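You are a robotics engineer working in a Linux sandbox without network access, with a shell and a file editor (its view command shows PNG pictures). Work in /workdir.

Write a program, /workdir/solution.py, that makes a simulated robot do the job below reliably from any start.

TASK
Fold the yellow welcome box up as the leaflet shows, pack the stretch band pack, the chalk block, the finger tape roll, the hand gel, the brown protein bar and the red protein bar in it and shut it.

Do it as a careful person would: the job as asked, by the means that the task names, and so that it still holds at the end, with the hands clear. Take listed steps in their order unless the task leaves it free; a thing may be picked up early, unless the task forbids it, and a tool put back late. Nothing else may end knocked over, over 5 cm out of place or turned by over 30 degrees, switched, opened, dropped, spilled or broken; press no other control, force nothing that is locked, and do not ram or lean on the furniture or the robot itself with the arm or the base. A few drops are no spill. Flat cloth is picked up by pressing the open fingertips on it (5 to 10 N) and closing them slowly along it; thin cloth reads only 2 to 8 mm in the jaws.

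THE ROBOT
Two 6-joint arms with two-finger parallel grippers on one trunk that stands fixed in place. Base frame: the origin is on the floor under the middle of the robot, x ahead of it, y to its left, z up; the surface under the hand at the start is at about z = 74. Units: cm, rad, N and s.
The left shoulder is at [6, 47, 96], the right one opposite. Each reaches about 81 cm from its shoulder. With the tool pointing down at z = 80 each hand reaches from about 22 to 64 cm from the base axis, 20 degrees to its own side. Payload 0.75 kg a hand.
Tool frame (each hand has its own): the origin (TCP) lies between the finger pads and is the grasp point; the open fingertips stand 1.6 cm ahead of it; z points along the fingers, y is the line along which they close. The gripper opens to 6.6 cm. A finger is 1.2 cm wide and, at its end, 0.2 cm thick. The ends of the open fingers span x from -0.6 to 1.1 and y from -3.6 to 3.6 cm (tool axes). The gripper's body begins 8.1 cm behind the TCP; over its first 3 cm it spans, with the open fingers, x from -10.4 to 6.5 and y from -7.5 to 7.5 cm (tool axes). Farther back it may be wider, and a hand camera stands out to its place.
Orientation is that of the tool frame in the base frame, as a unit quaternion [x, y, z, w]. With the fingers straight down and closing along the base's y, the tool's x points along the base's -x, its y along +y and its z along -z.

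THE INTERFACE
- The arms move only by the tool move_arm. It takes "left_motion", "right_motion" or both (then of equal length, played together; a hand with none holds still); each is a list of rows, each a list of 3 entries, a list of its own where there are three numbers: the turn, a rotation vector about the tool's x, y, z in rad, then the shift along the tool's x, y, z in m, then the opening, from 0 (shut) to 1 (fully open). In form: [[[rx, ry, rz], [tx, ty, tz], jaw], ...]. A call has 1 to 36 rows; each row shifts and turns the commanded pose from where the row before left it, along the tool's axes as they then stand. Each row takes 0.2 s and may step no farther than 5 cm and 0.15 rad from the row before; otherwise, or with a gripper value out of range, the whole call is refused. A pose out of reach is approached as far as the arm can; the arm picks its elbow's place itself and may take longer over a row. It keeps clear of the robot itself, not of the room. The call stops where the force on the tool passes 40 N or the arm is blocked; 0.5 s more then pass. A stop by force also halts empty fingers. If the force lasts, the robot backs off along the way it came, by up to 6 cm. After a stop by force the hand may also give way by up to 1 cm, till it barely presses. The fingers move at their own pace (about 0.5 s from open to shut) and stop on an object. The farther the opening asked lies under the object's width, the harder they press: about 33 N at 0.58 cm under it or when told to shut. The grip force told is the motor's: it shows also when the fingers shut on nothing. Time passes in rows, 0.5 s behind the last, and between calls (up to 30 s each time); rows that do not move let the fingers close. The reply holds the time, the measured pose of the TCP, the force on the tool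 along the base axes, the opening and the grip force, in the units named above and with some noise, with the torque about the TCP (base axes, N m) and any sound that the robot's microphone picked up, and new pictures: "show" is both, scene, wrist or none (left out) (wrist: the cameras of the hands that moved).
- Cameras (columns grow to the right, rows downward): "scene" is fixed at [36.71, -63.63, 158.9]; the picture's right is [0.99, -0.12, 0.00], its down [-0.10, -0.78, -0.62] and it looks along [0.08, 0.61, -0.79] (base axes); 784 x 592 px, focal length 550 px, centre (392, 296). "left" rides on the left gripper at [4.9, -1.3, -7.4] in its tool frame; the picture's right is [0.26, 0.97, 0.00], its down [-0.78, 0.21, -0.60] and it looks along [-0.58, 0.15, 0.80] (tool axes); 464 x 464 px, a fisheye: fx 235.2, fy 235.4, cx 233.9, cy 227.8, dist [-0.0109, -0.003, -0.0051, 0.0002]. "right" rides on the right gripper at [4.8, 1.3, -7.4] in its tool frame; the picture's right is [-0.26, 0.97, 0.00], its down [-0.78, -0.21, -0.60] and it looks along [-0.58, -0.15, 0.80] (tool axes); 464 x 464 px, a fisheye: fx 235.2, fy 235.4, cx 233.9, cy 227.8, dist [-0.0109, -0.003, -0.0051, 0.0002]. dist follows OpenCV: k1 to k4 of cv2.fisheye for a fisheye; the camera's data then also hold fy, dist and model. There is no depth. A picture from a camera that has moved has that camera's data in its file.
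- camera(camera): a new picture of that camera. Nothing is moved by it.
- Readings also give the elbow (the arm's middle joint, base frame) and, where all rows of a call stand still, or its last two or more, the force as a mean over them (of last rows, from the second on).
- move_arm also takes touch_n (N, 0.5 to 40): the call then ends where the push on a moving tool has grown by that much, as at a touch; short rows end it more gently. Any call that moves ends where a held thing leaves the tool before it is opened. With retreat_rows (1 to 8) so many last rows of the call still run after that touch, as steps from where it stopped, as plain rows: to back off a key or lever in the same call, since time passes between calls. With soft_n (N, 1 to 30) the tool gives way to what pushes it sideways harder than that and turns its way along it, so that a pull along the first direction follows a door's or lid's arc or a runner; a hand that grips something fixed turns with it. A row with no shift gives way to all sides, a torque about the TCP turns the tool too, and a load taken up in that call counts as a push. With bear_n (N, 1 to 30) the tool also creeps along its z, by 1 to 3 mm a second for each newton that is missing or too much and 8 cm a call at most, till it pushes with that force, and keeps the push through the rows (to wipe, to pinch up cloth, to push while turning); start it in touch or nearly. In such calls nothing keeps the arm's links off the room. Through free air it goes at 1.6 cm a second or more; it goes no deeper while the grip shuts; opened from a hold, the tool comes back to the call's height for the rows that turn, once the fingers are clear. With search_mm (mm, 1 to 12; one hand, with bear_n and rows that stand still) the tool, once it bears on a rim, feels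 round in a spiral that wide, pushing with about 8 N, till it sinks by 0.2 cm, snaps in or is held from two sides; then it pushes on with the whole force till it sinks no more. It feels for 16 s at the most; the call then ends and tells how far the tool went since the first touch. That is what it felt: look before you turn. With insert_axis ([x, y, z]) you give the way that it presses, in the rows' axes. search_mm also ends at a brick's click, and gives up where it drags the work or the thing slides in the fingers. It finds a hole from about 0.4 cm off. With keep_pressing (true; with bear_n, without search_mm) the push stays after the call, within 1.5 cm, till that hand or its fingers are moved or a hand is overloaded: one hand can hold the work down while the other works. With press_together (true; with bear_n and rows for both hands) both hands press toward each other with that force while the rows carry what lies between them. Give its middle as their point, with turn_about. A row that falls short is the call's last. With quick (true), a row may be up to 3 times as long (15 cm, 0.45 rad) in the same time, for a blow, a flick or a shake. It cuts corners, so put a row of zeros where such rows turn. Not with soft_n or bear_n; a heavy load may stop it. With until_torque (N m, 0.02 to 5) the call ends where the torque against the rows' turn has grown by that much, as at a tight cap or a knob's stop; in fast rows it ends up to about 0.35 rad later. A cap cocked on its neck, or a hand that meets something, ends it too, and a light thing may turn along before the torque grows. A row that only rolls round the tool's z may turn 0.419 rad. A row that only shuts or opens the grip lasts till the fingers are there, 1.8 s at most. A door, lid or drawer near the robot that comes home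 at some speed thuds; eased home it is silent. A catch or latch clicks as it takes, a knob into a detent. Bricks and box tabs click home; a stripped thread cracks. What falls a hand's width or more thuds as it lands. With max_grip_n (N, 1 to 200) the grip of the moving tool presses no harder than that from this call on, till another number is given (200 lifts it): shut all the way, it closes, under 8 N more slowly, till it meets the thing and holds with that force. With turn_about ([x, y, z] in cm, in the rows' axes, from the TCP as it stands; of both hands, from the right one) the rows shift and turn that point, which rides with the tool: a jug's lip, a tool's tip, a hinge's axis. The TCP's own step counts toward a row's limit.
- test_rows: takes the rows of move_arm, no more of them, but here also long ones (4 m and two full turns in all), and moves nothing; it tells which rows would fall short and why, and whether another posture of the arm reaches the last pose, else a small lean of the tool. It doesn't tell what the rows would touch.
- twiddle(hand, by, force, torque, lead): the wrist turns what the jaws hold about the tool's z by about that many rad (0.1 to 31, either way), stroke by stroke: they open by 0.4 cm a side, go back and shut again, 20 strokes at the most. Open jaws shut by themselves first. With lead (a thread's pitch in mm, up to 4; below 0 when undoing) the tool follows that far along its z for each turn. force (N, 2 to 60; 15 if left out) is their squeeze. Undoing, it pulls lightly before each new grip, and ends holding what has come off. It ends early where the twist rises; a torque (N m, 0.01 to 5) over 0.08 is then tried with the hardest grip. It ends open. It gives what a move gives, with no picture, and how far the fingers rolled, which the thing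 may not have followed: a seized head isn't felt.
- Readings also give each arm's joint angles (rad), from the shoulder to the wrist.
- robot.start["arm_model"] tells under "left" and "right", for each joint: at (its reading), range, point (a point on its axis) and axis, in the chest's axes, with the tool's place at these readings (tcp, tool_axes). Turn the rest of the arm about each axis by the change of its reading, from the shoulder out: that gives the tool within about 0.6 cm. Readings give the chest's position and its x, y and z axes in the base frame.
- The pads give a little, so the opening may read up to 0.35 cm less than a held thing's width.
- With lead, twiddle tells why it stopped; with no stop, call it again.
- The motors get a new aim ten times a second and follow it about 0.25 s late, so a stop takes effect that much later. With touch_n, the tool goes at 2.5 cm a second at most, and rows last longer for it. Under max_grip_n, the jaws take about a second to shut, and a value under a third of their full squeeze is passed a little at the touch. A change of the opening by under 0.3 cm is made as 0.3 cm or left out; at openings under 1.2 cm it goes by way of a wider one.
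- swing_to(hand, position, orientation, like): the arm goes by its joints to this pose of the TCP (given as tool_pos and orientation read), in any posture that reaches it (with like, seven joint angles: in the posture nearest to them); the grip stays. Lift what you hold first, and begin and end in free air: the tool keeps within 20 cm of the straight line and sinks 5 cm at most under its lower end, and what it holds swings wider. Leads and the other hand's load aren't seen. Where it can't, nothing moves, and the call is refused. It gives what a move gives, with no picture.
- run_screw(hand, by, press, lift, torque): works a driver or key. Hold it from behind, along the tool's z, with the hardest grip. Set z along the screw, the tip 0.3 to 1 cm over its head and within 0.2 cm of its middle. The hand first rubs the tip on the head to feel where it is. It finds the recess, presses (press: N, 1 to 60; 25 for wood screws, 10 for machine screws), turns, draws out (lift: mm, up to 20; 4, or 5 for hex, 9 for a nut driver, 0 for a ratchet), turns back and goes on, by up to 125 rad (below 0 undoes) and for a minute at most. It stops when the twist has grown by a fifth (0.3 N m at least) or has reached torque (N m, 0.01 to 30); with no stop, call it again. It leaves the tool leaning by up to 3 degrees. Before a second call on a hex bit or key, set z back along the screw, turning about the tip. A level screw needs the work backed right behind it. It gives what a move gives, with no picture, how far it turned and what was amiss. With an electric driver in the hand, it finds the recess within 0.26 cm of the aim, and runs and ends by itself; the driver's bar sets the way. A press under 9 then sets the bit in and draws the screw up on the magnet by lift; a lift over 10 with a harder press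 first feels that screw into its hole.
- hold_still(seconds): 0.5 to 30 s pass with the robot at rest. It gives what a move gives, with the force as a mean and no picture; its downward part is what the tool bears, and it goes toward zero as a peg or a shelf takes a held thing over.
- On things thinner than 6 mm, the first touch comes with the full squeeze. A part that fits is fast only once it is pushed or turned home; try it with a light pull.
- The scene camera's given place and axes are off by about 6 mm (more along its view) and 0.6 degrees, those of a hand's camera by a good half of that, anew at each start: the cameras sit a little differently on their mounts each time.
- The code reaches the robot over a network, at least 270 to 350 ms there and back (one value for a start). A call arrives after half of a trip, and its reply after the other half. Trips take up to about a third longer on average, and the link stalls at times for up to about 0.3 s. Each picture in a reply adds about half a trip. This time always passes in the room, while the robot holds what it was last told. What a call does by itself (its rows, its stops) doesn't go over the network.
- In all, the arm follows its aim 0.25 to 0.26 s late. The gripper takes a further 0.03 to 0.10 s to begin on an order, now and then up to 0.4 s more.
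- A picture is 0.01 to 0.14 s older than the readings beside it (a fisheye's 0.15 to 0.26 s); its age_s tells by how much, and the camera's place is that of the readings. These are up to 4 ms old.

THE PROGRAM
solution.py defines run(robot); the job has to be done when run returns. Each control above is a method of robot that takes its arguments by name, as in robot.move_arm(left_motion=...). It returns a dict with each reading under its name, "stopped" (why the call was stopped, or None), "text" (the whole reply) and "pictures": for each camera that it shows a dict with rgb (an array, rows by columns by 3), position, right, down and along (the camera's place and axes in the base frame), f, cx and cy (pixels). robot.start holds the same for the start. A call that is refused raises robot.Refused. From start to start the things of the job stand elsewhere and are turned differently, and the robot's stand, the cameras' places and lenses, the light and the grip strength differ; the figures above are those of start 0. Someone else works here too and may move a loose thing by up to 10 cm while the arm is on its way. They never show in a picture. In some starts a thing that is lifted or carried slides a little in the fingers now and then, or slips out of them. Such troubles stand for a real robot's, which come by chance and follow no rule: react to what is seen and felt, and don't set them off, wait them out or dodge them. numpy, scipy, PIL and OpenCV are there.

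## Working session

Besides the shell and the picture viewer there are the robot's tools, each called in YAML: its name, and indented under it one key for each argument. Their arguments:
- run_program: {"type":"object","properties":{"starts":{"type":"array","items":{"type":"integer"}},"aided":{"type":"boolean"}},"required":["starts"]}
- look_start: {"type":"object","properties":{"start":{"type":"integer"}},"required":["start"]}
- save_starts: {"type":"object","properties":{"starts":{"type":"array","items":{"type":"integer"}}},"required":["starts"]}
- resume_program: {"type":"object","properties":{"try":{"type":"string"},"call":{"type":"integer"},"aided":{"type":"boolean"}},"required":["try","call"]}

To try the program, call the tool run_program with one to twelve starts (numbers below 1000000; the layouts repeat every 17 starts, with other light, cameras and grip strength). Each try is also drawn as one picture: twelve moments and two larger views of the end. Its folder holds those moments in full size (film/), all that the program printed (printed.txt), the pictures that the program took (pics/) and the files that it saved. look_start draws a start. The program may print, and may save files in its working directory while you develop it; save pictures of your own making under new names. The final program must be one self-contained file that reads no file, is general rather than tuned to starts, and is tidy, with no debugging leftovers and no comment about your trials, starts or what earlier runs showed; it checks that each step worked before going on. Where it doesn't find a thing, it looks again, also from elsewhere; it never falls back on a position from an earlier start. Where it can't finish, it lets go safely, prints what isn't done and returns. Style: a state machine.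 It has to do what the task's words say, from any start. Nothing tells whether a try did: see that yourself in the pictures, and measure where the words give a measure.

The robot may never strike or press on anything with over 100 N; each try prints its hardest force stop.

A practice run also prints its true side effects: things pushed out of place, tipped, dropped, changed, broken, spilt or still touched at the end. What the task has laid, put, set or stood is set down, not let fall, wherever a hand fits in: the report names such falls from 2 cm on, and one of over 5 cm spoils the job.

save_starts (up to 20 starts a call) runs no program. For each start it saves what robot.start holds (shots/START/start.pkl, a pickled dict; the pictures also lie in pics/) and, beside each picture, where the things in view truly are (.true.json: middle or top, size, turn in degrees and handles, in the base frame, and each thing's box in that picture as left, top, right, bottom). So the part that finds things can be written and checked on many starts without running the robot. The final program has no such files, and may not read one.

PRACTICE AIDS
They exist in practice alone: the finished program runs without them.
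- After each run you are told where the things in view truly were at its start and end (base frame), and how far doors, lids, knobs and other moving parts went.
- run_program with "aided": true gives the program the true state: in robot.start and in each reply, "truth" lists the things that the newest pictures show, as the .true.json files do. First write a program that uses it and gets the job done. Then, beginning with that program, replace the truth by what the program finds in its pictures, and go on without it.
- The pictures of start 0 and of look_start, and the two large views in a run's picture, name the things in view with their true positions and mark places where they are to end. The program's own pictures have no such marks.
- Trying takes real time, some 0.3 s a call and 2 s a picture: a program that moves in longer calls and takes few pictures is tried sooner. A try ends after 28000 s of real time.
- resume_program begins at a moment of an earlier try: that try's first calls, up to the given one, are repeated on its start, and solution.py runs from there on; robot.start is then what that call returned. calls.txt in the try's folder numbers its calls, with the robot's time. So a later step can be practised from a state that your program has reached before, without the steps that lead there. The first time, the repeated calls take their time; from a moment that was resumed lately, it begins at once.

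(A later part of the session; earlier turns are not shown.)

View /workdir/v/a.png

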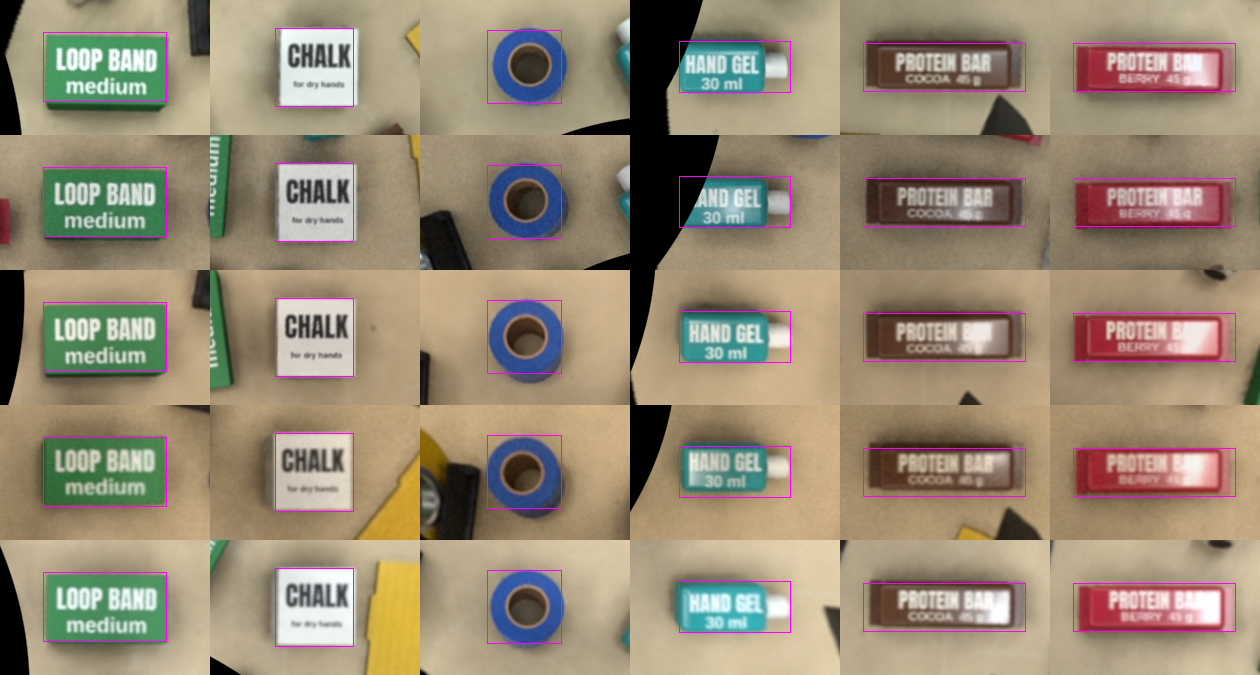

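```bash
cd /workdir && ls && wc -l dev/*.py && cat mk.sh && cat dev/motion.py
```

```text
__pycache__
an1.py
an10.py
an11.py
an2.py
an3.py
an4.py
an5.py
an6.py
an7.py
an8.py
an9.py
crop.py
dev
dry.py
it0.py
lg.py
mk.sh
mont.py
off.py
ov.py
pics
rect.py
runs
shots
solution.py
start0
t1.py
t2.py
tl.py
v
vl.py
    73 dev/base0.py
   116 dev/box.py
    65 dev/dbg.py
    27 dev/e1.py
    11 dev/e2.py
    24 dev/e3.py
     7 dev/e4.py
    11 dev/e5.py
    17 dev/e6.py
    12 dev/e7.py
    13 dev/e8.py
     8 dev/e9.py
   390 dev/hands.py
   207 dev/hands_old1.py
   273 dev/hands_old2.py
   321 dev/hands_old3.py
    24 dev/kin0.py
   270 dev/motion.py
    72 dev/p1.py
   183 dev/plan.py
    70 dev/prim0.py
   182 dev/sight.py
  2376 total
#!/bin/bash
cd /workdir/dev; cat "$@" > ../solution.py; python3 -m py_compile ../solution.py; date
from collections import namedtuple
from functools import cached_property
from itertools import combinations, product
from types import MappingProxyType

import numpy as np
import cv2
from scipy.optimize import least_squares
from scipy.spatial.transform import Rotation

UP = np.array([0.0, 0.0, 1.0])
TABLE = 74.0
FULL_OPENING = 6.6


class Setback(Exception):
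    """A step did not go as planned and may be tried again."""


def unit(v):
    v = np.asarray(v, float)
    return v / max(np.linalg.norm(v), 1e-12)


def level(v):
    return unit([v[0], v[1], 0.0])


def rot(v):
    return cv2.Rodrigues(np.asarray(v, float))[0]


def rotvec(R):
    return Rotation.from_matrix(R).as_rotvec()


def spin(axis, degrees):
    return rot(unit(axis) * np.radians(degrees))


def leaning(toward, degrees):
    """Direction that points down, leant by so many degrees toward a level direction."""
    a = np.radians(degrees)
    return level(toward) * np.sin(a) - UP * np.cos(a)


def tool_axes(z, x=None, y=None):
    """Tool orientation with the fingers along z and its x (or y) axis as near as may be to the one given."""
    z = unit(z)
    if x is None:
        x = np.cross(y, z)
    x = unit(x - z * np.dot(x, z))
    return np.stack([x, np.cross(z, x), z], 1)


Pose = namedtuple('Pose', 'R p jaw load', defaults=(None, None, None, np.zeros(6)))


def lowest_corner(R, y=0.0):
    """The lowest point of a fingertip's end, in the tool's axes."""
    return np.array([0.42 - 0.52 * np.clip(R[2, 0] / 0.1, -1, 1), y, 1.6])


def touching(R, point, jaw=0.0, finger=0, force=(0, 0, 0)):
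    """The pose in which a fingertip (-1, 1, or 0 for both) lies at a point and pushes with a force."""
    reach = R @ lowest_corner(R, finger * jaw / 2)
    return Pose(R, point - reach, jaw, np.r_[force, np.cross(reach, force)])


def raised(pose, height):
    return Pose(pose.R, pose.p + UP * height, pose.jaw)


class Kinematics:
    JOINTS = [0, 1, 3, 4, 5, 6]
    WEIGHT = np.array([1, 1, 1, 20, 20, 20.0])

    def __init__(self, model, chest):
        j = self.JOINTS
        self.q0 = np.array(model['at'])[j]
        self.limits = np.array(model['range'])[j]
        self.points = np.array(model['point'])[j] + chest
        self.axes = np.array([unit(a) for a in np.array(model['axis'])[j]])
        self.p0 = np.array(model['tcp']) + chest
        self.R0 = Rotation.from_matrix(np.array(model['tool_axes']).T).as_matrix()
        self.shoulder = self.points[1]

    def chain(self, q):
        R, t, axes, points = np.eye(3), np.zeros(3), [], []
        for a, c, dq in zip(self.axes, self.points, q - self.q0):
            axes.append(R @ a)
            points.append(R @ c + t)
            r = rot(a * dq)
            t = R @ (c - r @ c) + t
            R = R @ r
        return R @ self.R0, R @ self.p0 + t, np.array(axes), np.array(points)

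    def forward(self, q):
        return self.chain(q)[:2]

    def jacobian(self, q):
        _, p, axes, points = self.chain(q)
        return np.vstack([np.cross(axes, p - points).T, axes.T])

    def inverse(self, R, p, q):
        """Joint angles near q for a tool pose, and how far they miss it."""
        q = np.array(q, float)
        for _ in range(40):
            R1, p1, axes, points = self.chain(q)
            e = np.r_[p - p1, cv2.Rodrigues(R @ R1.T)[0].ravel()] * self.WEIGHT
            if np.linalg.norm(e) < 2e-3:
                break
            J = np.vstack([np.cross(axes, p1 - points).T, axes.T]) * self.WEIGHT[:, None]
            d = np.linalg.solve(J.T @ J + 0.1 * np.eye(6), J.T @ e)
            q = np.clip(q + d * min(1.0, 0.4 / np.abs(d).max()), self.limits[:, 0], self.limits[:, 1])
        return q, float(np.linalg.norm(e))

    def solve(self, R, p):
        """Joint angles for a tool pose in the usual posture, elbow up and wrist bent down."""
        x, y, _ = p - R[:, 2] * 20 - self.shoulder
        return self.inverse(R, p, [np.arctan2(y, x) * self.axes[0, 2], 0.6, 1.0, 0.0, 1.3, 0.0])


class Arm:
    """One arm. Rows are planned in joint space, so that sag and friction lag can be made up for."""
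    FRICTION = np.array([5.4, 12.5, 6.8, 2.5, 1.5, 4.0]) / 1000
    SAG = np.array([0.0, 22.0, 9.0, 0.0, 0.0, 0.0]) / 1000
    STIFFNESS = np.array([70, 285, 165, 40, 60, 15.0]) * 100

    def __init__(self, name, reading):
        self.name = name
        self.kin = Kinematics(reading['arm_model'][name], np.array(reading['chest position']))
        self.offset = np.zeros(6)
        self.camera_shift, self.camera_turn = np.zeros(3), np.eye(3)
        self.read(reading)
        self.jaw = self.opening
        self.load = np.zeros(6)
        self.sense = np.zeros(6)
        self.bias = np.zeros(6)
        self.q = self.q_now
        self.aim = self.command = (self.R, self.p)
        self.lost = True

    def read(self, reading):
        n = self.name
        self.told = Rotation.from_quat(reading[n + '_orientation']).as_matrix(), np.array(reading[n + '_tool_pos'], float)
        self.opening = reading[n + '_opening']
        self.force = np.array(reading.get(n + '_mean force', reading[n + '_wrist_force']), float)
        joints = np.array(reading[n + '_joint angles'])[Kinematics.JOINTS]
        self.q_now = self.kin.inverse(*self.told, joints)[0] + self.offset
        self.R, self.p = self.kin.forward(self.q_now)

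    def view(self, picture):
        """A picture of this arm's camera, put where the camera truly is."""
        view = View(picture)
        R, p = self.told
        view.eye = self.p + self.R @ ((view.eye - p) @ R + self.camera_shift)
        view.R = self.R @ self.camera_turn @ R.T @ view.R
        return view

    def give(self, q, load):
        return self.kin.jacobian(q).T @ load / self.STIFFNESS

    def lead(self, q, p):
        """What has to be added to joint angles q for the arm to come to rest at them, bearing its load."""
        weight = np.ones(6)
        weight[1] = np.linalg.norm((p - self.kin.shoulder)[:2]) / 55
        return weight * (self.FRICTION * self.sense - self.SAG) + self.give(q, self.load) + self.bias - self.offset

    def rebase(self):
        """Take the pose that is read as the one aimed at, with the command left as it is."""
        q_command = self.kin.inverse(*self.command, self.q_now)[0]
        self.bias += q_command - self.q_now - self.lead(self.q_now, self.p)
        self.q, self.aim = self.q_now, (self.R, self.p)

    def rows(self, way, step, turn):
        """Rows that lead through poses; what a pose leaves open stays as it is."""
        out = []
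        for R1, p1, jaw1, load1 in way:
            (R0, p0), jaw0, load0 = self.aim, self.jaw, self.load
            R1 = R0 if R1 is None else R1
            p1 = p0 if p1 is None else np.asarray(p1, float)
            jaw1 = jaw0 if jaw1 is None else jaw1
            w = rotvec(R0.T @ R1)
            n = 1 + int(max(np.linalg.norm(p1 - p0) / step, np.linalg.norm(w) / turn, np.linalg.norm((load1 - load0)[:3]) / 6))
            for t in np.arange(1, n + 1) / n:
                R, p = R0 @ rot(w * t), p0 + (p1 - p0) * t
                q, miss = self.kin.inverse(R, p, self.q)
                self.short = max(self.short, miss)
                self.sense = np.clip(self.sense + (q - self.q) / 0.002, -1, 1)
                self.bias = self.bias * np.exp(-np.linalg.norm(p - self.aim[1]) / 10)
                self.q, self.aim = q, (R, p)
                self.jaw, self.load = jaw0 + (jaw1 - jaw0) * t, load0 + (load1 - load0) * t
                out += self.rows_to(*self.kin.forward(q + self.lead(q, p)))
        return out

    def rows_to(self, R, p):
        Rc, pc = self.command
        w = rotvec(Rc.T @ R)
        n = int(max(np.linalg.norm(p - pc) / 4.9, np.linalg.norm(w) / 0.145)) + 1
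        out = []
        for k in range(n):
            shift = (Rc @ rot(w * k / n)).T @ (p - pc) / n / 100
            out.append([(w / n).tolist(), shift.tolist(), float(np.clip(self.jaw / FULL_OPENING, 0, 1))])
        self.command = (R, p)
        return out


class Rig:
    """Both arms behind one robot interface."""

    def __init__(self, robot):
        self.robot = robot
        self.reply = robot.start
        self.left, self.right = Arm('left', robot.start), Arm('right', robot.start)
        self.arms = (self.left, self.right)

    def take(self, reply):
        self.reply = reply
        for arm in self.arms:
            arm.read(reply)
        return reply

    def swing(self, arm, R, p, q=None):
        """Go to a pose by the joints; after this the commanded pose is known exactly."""
        q = arm.kin.inverse(R, p, arm.q_now if q is None else q)[0] - arm.offset
        R, p = arm.kin.forward(q)
        self.take(self.robot.swing_to(hand=arm.name, position=[float(c) for c in p],
                                      orientation=Rotation.from_matrix(R).as_quat().tolist(),
                                      like=np.insert(q, 2, 0.0).tolist()))
        arm.command, arm.lost = (R, p), False
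        arm.sense = np.sign(q + arm.offset - arm.q)
        arm.rebase()

    def move(self, ways, step=3.5, turn=0.12, rest=0, show=None, **options):
        """Run {arm: waypoints} together. Returns False if the robot stopped the motion."""
        plans = {}
        for arm, way in ways.items():
            arm.short = 0.0
            plans[arm] = arm.rows(way, step, turn)
        length = max(len(rows) for rows in plans.values()) + rest
        for arm, rows in plans.items():
            rows += [[[0, 0, 0], [0, 0, 0], rows[-1][2]]] * (length - len(rows))
        for first in range(0, length, 36):
            call = {arm.name + '_motion': rows[first:first + 36] for arm, rows in plans.items()}
            if show and first + 36 >= length:
                call['show'] = show
            reply = self.take(self.robot.move_arm(**call, **options))
            if reply['stopped'] or 'out of reach' in reply['text']:
                for arm in plans:
                    arm.command, arm.lost, arm.load = arm.told, True, np.zeros(6)
                    arm.rebase()
                return False
        return True

    def go(self, arm, *way, **options):
        return self.move({arm: way}, **options)

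    def settle(self, arm, tolerance=0.12, tries=2):
        """Work off what is left of the position error, in free air."""
        R, p = arm.aim
        for _ in range(tries):
            if np.linalg.norm(arm.p - p) < tolerance:
                break
            arm.rebase()
            self.go(arm, Pose(R, p))

    def picture(self, arm):
        self.go(arm, Pose(load=arm.load), show='wrist')
        return self.reply['pictures'][arm.name]
```

```bash
cd /workdir && cat dev/box.py dev/sight.py
```

```text
CARD = 0.3
U, V = np.array([1.0, 0.0, 0.0]), np.array([0.0, 1.0, 0.0])


class Panel:
    """A convex piece of the blank, in the flat blank's axes; its hinge runs through pivot, and it lies toward out."""

    def __init__(self, parent, pivot, out, outline):
        self.parent = parent
        self.pivot = np.array([*pivot, CARD / 2])
        self.out = np.array([*out, 0.0])
        self.axis = np.cross(self.out, UP)
        outline = np.array(outline, float)
        self.outline = outline if cv2.contourArea(outline.astype(np.float32), True) > 0 else outline[::-1]
        along = np.roll(self.outline, -1, 0) - self.outline
        self.normals = along[:, ::-1] * [1, -1] / np.linalg.norm(along, axis=1)[:, None]
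        self.offsets = (self.normals * self.outline).sum(1)
        self.width = ((self.outline - pivot) @ np.array(out)).max()

    def covers(self, uv):
        return (uv @ self.normals.T <= self.offsets).all(-1)


def lay_out_blank():
    def strip(half, v0, v1, taper=0.0):
        return [(-half, v0), (half, v0), (half - taper, v1), (taper - half, v1)]

    panels = {'base': Panel(None, (0, 0), (0, 1), strip(10.65, -8.65, 8.65)),
              'front': Panel('base', (0, 8.65), (0, 1), strip(10.8, 8.65, 14.15)),
              'rim': Panel('front', (0, 14.15), (0, 1), strip(10.3, 14.15, 14.81)),
              'inner': Panel('rim', (0, 14.81), (0, 1), strip(10.3, 14.81, 20.15)),
              'back': Panel('base', (0, -8.65), (0, -1), strip(10.8, -8.65, -14.16)),
              'lid': Panel('back', (0, -14.16), (0, -1), strip(10.21, -14.16, -30.48)),
              'tuck': Panel('lid', (0, -30.48), (0, -1), strip(9.7, -30.48, -35.1, 1.0))}
    for side, s in (('near', -1), ('far', 1)):
        flip = np.array([s, 1])
        panels[side + ' side'] = Panel('base', (s * 10.65, 0), (s, 0),
                                       np.array([(10.65, -8.31), (16.15, -8.31), (16.15, 8.31), (10.65, 8.31)]) * flip)
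        panels[side + ' wing'] = Panel('lid', (s * 10.21, -22.3), (s, 0), np.array(
            [(10.21, -14.7), (12.05, -15.4), (13.1, -16.6), (14.05, -18.15), (14.88, -20.2), (14.88, -27.9), (10.21, -29.9)]) * flip)
        panels[side + ' tab'] = Panel('inner', (s * 6.0, 20.15), (0, 1),
                                      np.array([(4.2, 20.15), (7.7, 20.15), (7.5, 20.45), (4.4, 20.45)]) * flip)
        for end, t in (('front', 1), ('back', -1)):
            panels[f'{side} {end} ear'] = Panel(side + ' side', (s * 13.4, t * 8.31), (0, t), np.array(
                [(11.0, 8.31), (16.0, 8.31), (16.0, 12.1), (15.12, 14.3), (11.0, 14.3)]) * [s, t])
    return panels


PANELS = lay_out_blank()


def sample_edges(spacing=0.5):
    """Points along every panel's outline: {name: (points, outward normals, whether the edge is a crease)}."""
    samples = {}
    for name, panel in PANELS.items():
        points, normals = [], []
        for a, b, normal in zip(panel.outline, np.roll(panel.outline, -1, 0), panel.normals):
            n = int(np.linalg.norm(b - a) / spacing)
            points += [a + (b - a) * (k + 0.5) / n for k in range(n)]
            normals += [normal] * n
        points, normals = np.array(points), np.array(normals)
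        joined = [other for key, other in PANELS.items() if key == panel.parent or other.parent == name]
        crease = np.any([other.covers(points + normals * 0.02) for other in joined], 0)
        samples[name] = (np.c_[points, np.full(len(points), CARD / 2)], np.c_[normals, np.zeros(len(points))], crease)
    return samples


EDGES = sample_edges()


class Box:
    """The box's pose (origin under the middle of its floor, v toward its front) and its folds in degrees."""

    def __init__(self, R, p, folds=None):
        self.R, self.p = np.array(R, float), np.array(p, float)
        self.folds = MappingProxyType({name: 0.0 for name in PANELS} if folds is None else dict(folds))

    def __call__(self, u, v=None, z=0.0):
        return self.p + self.R @ (u if v is None else np.array([u, v, z], float))

    def folded(self, folds):
        return Box(self.R, self.p, {**self.folds, **folds})

    @property
    def yaw(self):
        return np.degrees(np.arctan2(self.R[1, 0], self.R[0, 0]))

    @cached_property
    def frames(self):
        """For each panel the turn and shift that take it from the flat blank to where it is."""
        frames = {}
        for name, panel in PANELS.items():
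            R, t = frames.get(panel.parent, (self.R, self.p))
            r = spin(panel.axis, self.folds[name])
            frames[name] = (R @ r, R @ (panel.pivot - r @ panel.pivot) + t)
        return frames

    @cached_property
    def heights(self):
        return {name: (PANELS[name].outline @ R[2, :2]).max() + t[2] for name, (R, t) in self.frames.items()}

    @property
    def top(self):
        return max(self.heights.values())

    def depth(self, eye, rays):
        """How far along each ray the first panel lies."""
        nearest = np.full(len(rays), np.inf)
        for name, (R, t) in self.frames.items():
            start, way = (eye - t) @ R, rays @ R
            far = (CARD / 2 - start[2]) / np.where(np.abs(way[:, 2]) < 1e-6, 1e-6, way[:, 2])
            hit = (far > 0) & PANELS[name].covers(start[:2] + way[:, :2] * far[:, None])
            nearest = np.where(hit, np.minimum(nearest, far), nearest)
        return nearest


class View:
    """A picture with its camera."""

    def __init__(self, picture):
        self.rgb = np.asarray(picture['rgb'])
        self.eye = np.array(picture['position'], float)
        self.R = Rotation.from_matrix(np.stack([picture[k] for k in ('right', 'down', 'along')], 1)).as_matrix()
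        self.focal = np.array([picture['f'], picture.get('fy', picture['f'])])
        self.centre = np.array([picture['cx'], picture['cy']])
        self.lens = picture['dist'] if picture.get('model') == 'fisheye' else None
        smooth = cv2.GaussianBlur(self.rgb.astype(np.float32), (0, 0), 0.8)
        self.light = smooth[..., :2].mean(-1)
        self.card = self.card_map(smooth)

    def card_map(self, smooth):
        """+1 where a pixel shows card, -1 where it shows something else, 0 where it is too dark to tell."""
        r, g, b = np.moveaxis(smooth, -1, 0) + 1
        yellow = np.clip((0.52 - b / self.light.clip(1)) / 0.1, -1, 1)
        yellow = np.minimum(yellow, np.clip((0.19 - np.abs(g / r - 0.8)) / 0.05, -1, 1))
        return (yellow * np.clip((self.light - 45) / 25, 0, 1)).astype(np.float32)

    def bend(self, angle):
        return angle * (1 + sum(k * angle ** (2 * n + 2) for n, k in enumerate(self.lens)))

    def project(self, points):
        d = (points - self.eye) @ self.R
        r = np.maximum(np.linalg.norm(d[..., :2], axis=-1), 1e-9)
        if self.lens is None:
            scale = 1 / np.maximum(d[..., 2], 1e-3)
        else:
            scale = self.bend(np.minimum(np.arctan2(r, d[..., 2]), 1.5)) / r
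        return self.centre + self.focal * d[..., :2] * scale[..., None]

    def rays(self, pixels):
        xy = (pixels - self.centre) / self.focal
        r = np.maximum(np.linalg.norm(xy, axis=-1), 1e-9)
        angle = np.arctan(r) if self.lens is None else np.minimum(r, 1.4)
        for _ in range(0 if self.lens is None else 5):
            angle = np.minimum(angle + r - self.bend(angle), 1.5)
        return np.concatenate([xy * (np.sin(angle) / r)[..., None], np.cos(angle)[..., None]], -1) @ self.R.T

    def shows(self, pixels, margin=4):
        inside = ((pixels > margin) & (pixels < np.array(self.light.shape[::-1]) - margin)).all(-1)
        return inside if self.lens is None else inside & (np.linalg.norm(pixels - self.centre, axis=-1) < 245 - margin)

    @staticmethod
    def sample(image, pixels):
        pixels = pixels.astype(np.float32)
        return cv2.remap(image, pixels[..., 0], pixels[..., 1], cv2.INTER_LINEAR)


def outline_in(view, box):
    """The points of the box's outline that a view shows against its surroundings."""
    frames = box.frames
    points, outward, owners = [], [], []
    for name, (R, t) in frames.items():
        flat, normals, _ = EDGES[name]
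        facing = np.sign(((view.eye - t) @ R)[2] - CARD / 2)
        points.append((flat + UP * facing * CARD / 2) @ R.T + t)
        outward.append(normals @ R.T)
        owners += [name] * len(flat)
    points, outward, owners = np.vstack(points), np.vstack(outward), np.array(owners)
    along = np.vstack([np.cross(EDGES[name][1], UP) @ R.T for name, (R, t) in frames.items()])
    pixels = view.project(points)
    tangent = view.project(points + along * 0.05) - pixels
    size = np.linalg.norm(tangent, axis=1).clip(1e-6)
    normal = tangent[:, ::-1] * [1, -1] / size[:, None]
    normal *= np.sign(((view.project(points + outward * 0.05) - pixels) * normal).sum(1))[:, None]
    keep = view.shows(pixels)
    for offset, covered in ((7, False), (3, False), (-5, True)):
        keep &= np.isfinite(box.depth(view.eye, view.rays(pixels + normal * offset))) == covered
    return points[keep], pixels[keep], normal[keep], owners[keep], np.minimum(size[keep] / 0.4, 1.5)


def match_outline(view, pixels, normal, reach):
    """How far along each normal the card ends in the picture, and how clearly."""
    width = max(3, reach // 3)
    steps = np.arange(-reach - width, reach + width + 1)
    line = pixels[:, None] + normal[:, None] * steps[:, None]
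    profile = view.sample(view.card, line) * view.shows(line, 0)
    total = np.c_[np.zeros(len(pixels)), np.cumsum(profile, 1)]
    at = np.arange(width, len(steps) - width)
    inside, outside = (total[:, at] - total[:, at - width]) / width, (total[:, at + width + 1] - total[:, at + 1]) / width
    score = (inside - outside) / 2
    best = np.argmax(score - 0.25 * (steps[at] / reach) ** 2, 1).clip(1, len(at) - 2)
    rows = np.arange(len(pixels))
    before, here, after = (score[rows, best + k] for k in (-1, 0, 1))
    fine = np.clip(0.5 * (before - after) / np.minimum(before - 2 * here + after, -1e-3), -0.5, 0.5)
    return steps[at][best] + fine, np.clip((here - 0.55) / 0.25, 0, 1)


LOOSE = (2.0, 2.0, 1.5, 0.06, 0.06, 0.1)
ON_TABLE = (2.0, 2.0, 0.1, 0.004, 0.004, 0.15)


def fit_outline(view, box, free=(), spread=ON_TABLE, reaches=(40, 30, 22, 15, 10, 7, 5, 4, 4)):
    """Move the box, and the folds that are free, till its outline lies on the one in the picture."""
    prior = np.r_[spread, [0.4] * len(free)]
    moved = np.zeros(len(prior))
    for reach in reaches:
        points, pixels, normal, owners, size = outline_in(view, box)
        if len(points) < 10:
            return box, 0.0, np.diag(prior ** 2)
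        miss, clear = match_outline(view, pixels, normal, reach)
        slope = np.stack([((view.project(points + e * 0.01) - pixels) * normal).sum(1) for e in np.eye(3)], 1) / 0.01
        columns = [slope, np.cross(points - box.p, slope)]
        for name in free:
            R, t = box.frames[name]
            carried = np.isin(owners, carried_by(name))
            lever = np.cross(R @ PANELS[name].axis, points - (R @ PANELS[name].pivot + t))
            columns.append(((lever * slope).sum(1) * carried)[:, None])
        J, step = np.hstack(columns), np.zeros(len(prior))
        for scale in (reach, reach / 2, reach / 4):
            weight = clear * size / (1 + ((miss - J @ step) / scale) ** 2) ** 2 / (8 * scale ** 2)
            H = J.T @ (J * weight[:, None]) + np.diag(prior ** -2)
            step = np.linalg.solve(H, J.T @ (weight * miss) - moved / prior ** 2)
        moved += step
        folds = {name: box.folds[name] + np.degrees(angle) for name, angle in zip(free, step[6:])}
        box = Box(rot(step[3:6]) @ box.R, box.p + step[:3], {**box.folds, **folds})
    seen = np.abs(view.sample(view.card, (pixels - normal * 5)[None]) * view.sample(view.card, (pixels + normal * 5)[None]))[0] > 0.5
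    agree = (clear > 0.3) & (np.abs(miss) < 2.5)
    return box, (agree & seen).sum() / max(seen.sum(), 10), np.linalg.inv(H)


def carried_by(name):
    return [name] + [n for key, panel in PANELS.items() if panel.parent == name for n in carried_by(key)]


FINGER_END = np.array([[1.16, 1.03, 0.1], [0.95, 0.0, 1.6], [-0.1, 0.0, 1.6], [-0.61, 0.13, 0.1]])


def find_mount(picture, arm):
    """How far the hand camera sits from its given place (tool axes), told by the open fingertips; None if unseen."""
    view = View(picture)
    R, p = arm.told
    view.eye, view.R = (view.eye - p) @ R, R.T @ view.R
    light = cv2.GaussianBlur(view.rgb.max(-1).astype(np.float32), (0, 0), 0.7) + 20
    shifts = np.stack(np.meshgrid(*[np.arange(-28, 28.1, 0.5)] * 2), -1).reshape(-1, 1, 2)
    slopes, found = [], []
    for side in (-1, 1):
        corners = (FINGER_END + [0, arm.opening / 2, 0]) * [1, side, 1]
        points = np.vstack([np.linspace(a, b, 10)[1:-1] for a, b in zip(corners[:-1], corners[1:])])
        pixels = view.project(points)
        along = view.project(points + np.repeat(np.diff(corners, axis=0), 8, 0) * 0.01) - pixels
        normal = along[:, ::-1] * [-side, side] / np.linalg.norm(along, axis=1)[:, None]
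        outside, inside = (view.sample(light, pixels + shifts + normal * k) for k in (1.2, -1.2))
        contrast = (outside - inside).mean(1)
        best = np.argmax(contrast)
        if np.percentile(np.log(outside[best] / inside[best]), 20) < 0.3:
            return None
        found.append(shifts[best, 0])
        slopes.append(np.stack([(view.project(points - e * 0.1) - pixels).mean(0) / 0.1 for e in np.eye(3)], 1))
    return np.linalg.lstsq(np.vstack(slopes), np.concatenate(found), rcond=None)[0]


def flat_box(x, y, yaw, folds=None):
    return Box(spin(UP, yaw), [x, y, TABLE], folds)


def calibrate(arms, sightings, box):
    """Joint offsets and camera turns from fits (arm, joint angles, box, covariance) of the blank lying still."""
    spread = np.r_[np.tile(np.radians([0.9, 0.6, 0.6, 2.5, 2.0, 2.5, 0.35, 0.35, 0.35]), 2), 5, 5, 20]
    weights = [np.linalg.cholesky(np.linalg.inv(C[:6, :6] / 4 + np.diag([0.06] * 3 + [0.002] * 3) ** 2)).T
               for _, _, _, C in sightings]

    def misses(x):
        x = x * spread
        true = flat_box(box.p[0] + x[18], box.p[1] + x[19], box.yaw + x[20])
        out = [x / spread]
        for (arm, q, seen, _), weight in zip(sightings, weights):
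            own = x[9 * arms.index(arm):][:9]
            (R0, p0), (R1, p1) = arm.kin.forward(q), arm.kin.forward(q + own[:6])
            turn = R0 @ rot(own[6:]).T @ R1.T
            out.append(weight @ np.r_[seen.p - p0 - turn @ (true.p - p1), rotvec(seen.R @ true.R.T @ turn.T)])
        return np.concatenate(out)

    x = least_squares(misses, np.zeros(21), loss='soft_l1').x * spread
    for k, arm in enumerate(arms):
        arm.offset, arm.camera_turn = x[9 * k:9 * k + 6], rot(x[9 * k + 6:9 * k + 9])
    return flat_box(box.p[0] + x[18], box.p[1] + x[19], box.yaw + x[20])
```

```bash
cd /workdir && cat dev/plan.py dev/dbg.py
```

```text
ARM_REACH = 60.2
WRIST = 20.0
STAND = (19.5, 79.0, 83.8)
FINGER_BALLS = np.array([[0.3, 0.4, 0.0, 0.7], [0.2, 0.9, -1.6, 1.2], [0, 1.4, -3.7, 1.8], [0, 1.6, -6.0, 2.2]])
BODY_BALLS = np.array([[0, y, -8.9, 2.7] for y in (-5.7, -2.9, 0, 2.9, 5.7)]
                      + [[4.9, 0, -8.3, 2.5], [-5, 0, -12.3, 2.3], [-8.2, 0, -11, 3.1],
                         [0, 0, -13, 3.8], [0, 0, -17, 3.4], [0, 0, -WRIST, 3.7]])
TIP_BALLS = 4


def balls(arm, poses):
    """Balls (x, y, z, radius) that wrap the hand and forearm in each pose; those at the fingertips come first."""
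    out = []
    for R, p, jaw, _ in poses:
        finger = FINGER_BALLS + [0, jaw / 2, 0, 0]
        hand = np.vstack([np.stack([finger, finger * [1, -1, 1, 1]], 1).reshape(-1, 4), BODY_BALLS])
        hand[:, :3] = hand[:, :3] @ R.T + p
        span = hand[-1, :3] - arm.kin.shoulder
        rise = np.sqrt(max(ARM_REACH ** 2 - span @ span, 0)) / 2
        toward_elbow = unit(UP * rise - span / 2)
        out.append(np.vstack([hand] + [np.r_[hand[-1, :3] + toward_elbow * d, 3.2] for d in (6, 12, 18)]))
    return np.array(out)


def gap_between(a, b):
    a, b = a.reshape(-1, 4), b.reshape(-1, 4)
    return (np.linalg.norm(a[:, None, :3] - b[:, :3], axis=-1) - a[:, None, 3] - b[:, 3]).min()


def gap_to_box(body, box, skip=()):
    body, gap = body.reshape(-1, 4), np.inf
    for name, (R, t) in box.frames.items():
        panel = PANELS[name]
        if name not in skip and box.heights[name] > TABLE + 0.8:
            own = (body[:, :3] - t) @ R
            beside = (own[:, :2] @ panel.normals.T - panel.offsets).max(1).clip(0)
            gap = min(gap, (np.hypot(beside, own[:, 2] - CARD / 2) - body[:, 3]).min() - CARD / 2)
    return gap


def margins(arm, poses, box, skip=()):
    """What is to spare, in cm, in reach and toward the table, the robot's stand, the leaflet and the box."""
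    body = balls(arm, poses)
    upper = body[:, TIP_BALLS:].reshape(-1, 4)
    wrists = np.array([p - R[:, 2] * WRIST for R, p, _, _ in poses])
    off_stand = np.hypot((upper[:, 0] - STAND[0]).clip(0), (upper[:, 2] - STAND[2]).clip(0))
    return np.array([(ARM_REACH - np.linalg.norm(wrists - arm.kin.shoulder, axis=1).max() - 1.0) * 0.7,
                     (upper[:, 2] - upper[:, 3]).min() - TABLE,
                     (off_stand - upper[:, 3]).min(),
                     FAR_LIMIT - (upper[:, 0] + upper[:, 3] - 0.3 * (upper[:, 2] - TABLE)).max(),
                     gap_to_box(body, box, skip)])


FAR_LIMIT = 66.0
ENOUGH = 1.5
TOO_TIGHT = -0.2


def followable(arm, poses):
    q = arm.kin.solve(*poses[0][:2])[0]
    for R, p, _, load in poses:
        q, miss = arm.kin.inverse(R, p, q)
        if miss > 0.02 or q[1] + max(arm.give(q, load)[1], 0.02) > 1.16 or q[4] < 0.22 or abs(q[5]) > 2.98:
            return False
    return True


class Candidate:
    """One way for an arm to do something; its poses are worked out and checked only when asked for."""

    def __init__(self, arm, option, poses_of, box, skip):
        self.arm, self.option, self.poses_of, self.box, self.skip = arm, option, poses_of, box, skip

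    @cached_property
    def poses(self):
        return self.poses_of(*self.option)

    @cached_property
    def spare(self):
        ends = self.poses[::max(1, len(self.poses) - 1)]
        return margins(self.arm, self.poses + [above(pose, self.box, part) for pose in ends for part in (0.25, 0.6)], self.box, self.skip).min()

    @cached_property
    def body(self):
        return balls(self.arm, self.poses + [above(pose, self.box) for pose in self.poses])

    @cached_property
    def followable(self):
        return followable(self.arm, self.poses)


def candidates(arm, options, poses_of, box, skip=()):
    return [Candidate(arm, option, poses_of, box, skip) for option in options]


def choose(dislike, *groups):
    """One candidate from each group: the least disliked ones that leave enough room, to each other as well."""
    best, best_rating = None, -np.inf
    rated = [(dislike(*(value for one in team for value in one.option)), team) for team in product(*groups)]
    for cost, team in sorted(rated, key=lambda entry: entry[0]):
        needed = max(best_rating + cost, TOO_TIGHT)
        if needed >= ENOUGH:
            break
        if all(one.spare > needed for one in team):
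            spare = min([one.spare for one in team] + [gap_between(a.body, b.body) - 1.5 for a, b in combinations(team, 2)])
            if spare > needed and all(one.followable for one in team):
                best, best_rating, SPARE[0] = team, min(spare, ENOUGH) - cost, spare
    if best is None:
        raise Setback('a place is out of reach')
    return [value for one in best for value in one.option]


SPARE = [0]


def above(pose, box, part=1.0):
    """The pose drawn up, and a little back along the fingers, till they clear the box."""
    lowest = min((pose.p + pose.R @ lowest_corner(pose.R, y))[2] for y in (-3.3, 3.3))
    rise = max(0.0, max(TABLE + 8.5, box.top + 2.5) - lowest) * part
    slant = pose.R[:, 2] * [1, 1, 0]
    return Pose(pose.R, pose.p + (UP - slant * min(1.0, 0.3 / max(np.linalg.norm(slant), 1e-6))) * rise, pose.jaw)


class Hinge:
    """A panel's hinge as it lies in the room: out points along the unfolded panel, up the way it folds."""

    def __init__(self, box, name):
        panel = PANELS[name]
        R, t = box.frames[panel.parent]
        self.middle, self.axis, self.out, self.up = R @ panel.pivot + t, R @ panel.axis, R @ panel.out, R @ UP
        self.width = panel.width
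        self.length = np.ptp(panel.outline @ panel.axis[:2])

    def radial(self, degrees):
        return spin(self.axis, degrees) @ self.out

    def point(self, along, radius, degrees, behind=0.0):
        """A point beside the panel's back when it is folded by so many degrees."""
        return self.middle + self.axis * along + self.radial(degrees) * radius - self.radial(degrees + 90) * behind

    def tool(self, arm, tilt, lean, flip=1):
        """Jaws across a level hinge, leant along it away from the shoulder and tilted about it; and the outer finger."""
        away = self.axis * np.sign(self.axis @ (self.middle - arm.kin.shoulder))
        R = spin(self.axis, tilt) @ tool_axes(leaning(away, lean), x=-away * flip)
        return R, np.sign(R[:, 1] @ self.out)

    def torque(self, degrees, rest):
        """About what the crease resists with, in N cm."""
        return CREASE_TORQUE * self.length * np.clip((degrees - rest) / (18 + 0.6 * max(rest, 0)), 0, 1)


CREASE_TORQUE = 1.1


def rest_after(peak):
    return 0.63 * (peak - 10)


def peak_for(rest):
    return rest / 0.63 + 10


DWELL = 10.0


FINGER_TIP = np.array([[-0.1, 0.0, 1.6], [0.95, 0.0, 1.6], [0.95, 0.2, 1.6], [-0.1, 0.2, 1.6]])
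FINGER_TAPER = np.array([[-0.3, 0.0, -1], [0.14, 0.0, -1], [0.14, 0.5, -1], [-0.3, 0.5, -1]])


def tip_against(R, finger, point, push, edgeward, depth):
    """Where a fingertip's middle lies when the finger, so deep inside a panel's free edge, pushes on it at a point."""
    mirror = np.array([1, finger, 1])
    corners = ((FINGER_TIP - FINGER_TIP.mean(0)) * mirror) @ R.T
    taper = (FINGER_TAPER * mirror) @ R.T
    hull = np.vstack([corners, corners + taper * (depth / (taper @ edgeward).clip(0.6))[:, None]])
    return point - push * (hull @ push).max()


def with_tip_at(R, jaw, finger, tip, force=(0, 0, 0)):
    reach = R @ ((FINGER_TIP.mean(0) + [0, jaw / 2, 0]) * [1, finger, 1])
    return Pose(R, tip - reach, float(jaw), np.r_[force, np.cross(reach, force)])

import pickle, copy
np.set_printoptions(precision=2, suppress=True, linewidth=200)
LOG=[]; TRUTH={}; MARKS={}; BASE=[0]
def short(n): return n.replace('yellow welcome box','').strip().replace('right ','near ').replace('left ','far ').replace('wall top','rim').replace(' wall','').replace('lid flap','tuck').replace('lid ','')
def N(): return '#%d'%(BASE[0]+len(LOG))
_take=Rig.take
def _t(self,reply):
    if reply is not self.reply:
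        LOG.append(dict(reply,aim={a.name:a.aim for a in self.arms},cmd={a.name:a.command for a in self.arms},cal={a.name:(a.offset,a.camera_shift,a.camera_turn) for a in self.arms}))
        if 'truth' in reply: TRUTH.update({short(t['name']):t for t in reply['truth']})
        if reply['stopped']: print(N(),'STOP',reply['stopped'][:120])
        for l in reply['text'].split('\n'):
            if 'sound' in l or 'heard' in l or 'out of reach' in l: print(N(),l[-110:])
    return _take(self,reply)
Rig.take=_t
def dump(g):
    pickle.dump([g.robot.start]+LOG,open('log.pkl','wb')); pickle.dump(MARKS,open('marks.pkl','wb'))
def mark(h,name):
    MARKS[name]=copy.deepcopy(dict(call=BASE[0]+len(LOG),truth=TRUTH,box=(h.box.R,h.box.p,dict(h.box.folds)),
        holder=h.holder and h.holder.name,extra={k:v for k,v in h.__dict__.items() if k not in('rig','left','right','box','holder')},
        arms=[({k:v for k,v in a.__dict__.items() if k!='kin'},a.kin.__dict__) for a in h.rig.arms]))
    print('MARK',name,N())
def restore(robot,m,cls=None):
    h=object.__new__(cls or Hands); g=h.rig=object.__new__(Rig); g.robot=robot; g.reply=robot.start; arms=[]
    for d,k in m['arms']:
        a=object.__new__(Arm); a.__dict__.update(d); a.kin=object.__new__(Kinematics); a.kin.__dict__.update(k); arms.append(a)
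    g.arms=tuple(arms); g.left,g.right=h.left,h.right=arms; h.box=Box(*m['box']); h.__dict__.update(m['extra']); TRUTH.update(m['truth']); BASE[0]=m['call']
    h.holder=m['holder'] and getattr(h,m['holder'])
    return h
def from_log(robot,run,i,call):
    log=pickle.load(open('/workdir/runs/%s/log.pkl'%run,'rb')); live=robot.start
    class Fake: start=log[0]
    h=Hands(Fake); g=h.rig; g.robot=robot; g.reply=live
    for e in log[:i+1]:
        if 'truth' in e: TRUTH.update({short(t['name']):t for t in e['truth']})
        if 'box' in e: h.box=flat_box(*e['box'][0][:2],e['box'][1],e['box'][2])
    for a in g.arms:
        a.offset,a.camera_shift,a.camera_turn=log[i]['cal'][a.name]; a.read(live); a.command=log[i]['cmd'][a.name]; a.lost=False; a.jaw=6.6 if a.opening>6 else a.opening; a.rebase()
    BASE[0]=call
    return h
def say(a,msg=''):
    print(N(),a.name[0],msg,'d',a.p-a.aim[1],'F',np.round(a.force),'op',a.opening,'SHORT %.1f'%a.short if getattr(a,'short',0)>0.05 else '')
def angles(g,msg=''):
    t={short(t['name']):t for t in g.reply.get('truth',[])}; b=t.get('')
    print('   T',msg,b and '%.1f %.1f %.0f/%d'%(*b['centre'][:2],(b['yaw']+360)%360-180,b['tilt']),' '.join('%s=%.0f'%(''.join(w[0] for w in k.split()) if ' ' in k else k,v['now']) for k,v in sorted(t.items()) if 'now' in v and abs(v['now'])>0.7))
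def true_box(T=None):
    T=TRUTH if T is None else {short(t['name']):t for t in T}; b=T['']
    return flat_box(*b['centre'][:2],b['yaw']+180,{k:T[k]['now'] if k in T and 'now' in T[k] else 0.0 for k in PANELS})
def note(*a): print(N(),*[np.round(x,2) if isinstance(x,float) else x for x in a])
def peek(h,msg='',arm=None):
    h.rig.go(arm or h.left,Pose(load=(arm or h.left).load),show='both'); angles(h.rig,msg)
QUIET=False
_look=Hands.look
def _l(s,a,free=()):
    q,C=_look(s,a,free); b=s.box
    print('   V',b.p[:2],'%.1f q %.2f'%(b.yaw,q),{k:round(b.folds[k]) for k in free},'sd',np.sqrt(np.diag(C))[:2],np.round(np.degrees(np.sqrt(np.diag(C))[5:]),1),end=''); angles(s.rig)
    LOG[-1]['box']=(b.p,b.yaw,dict(b.folds))
    if USE_TRUE_FOLDS:
        s.box=b.folded({k:TRUTH[k]['now'] for k in b.folds if k in TRUTH and 'now' in TRUTH[k]})
    return q,C
Hands.look=_l
USE_TRUE_FOLDS=True
VERBOSE=True
def resume(robot,run,name): return restore(robot,pickle.load(open('/workdir/runs/%s/marks.pkl'%run,'rb'))[name])
```

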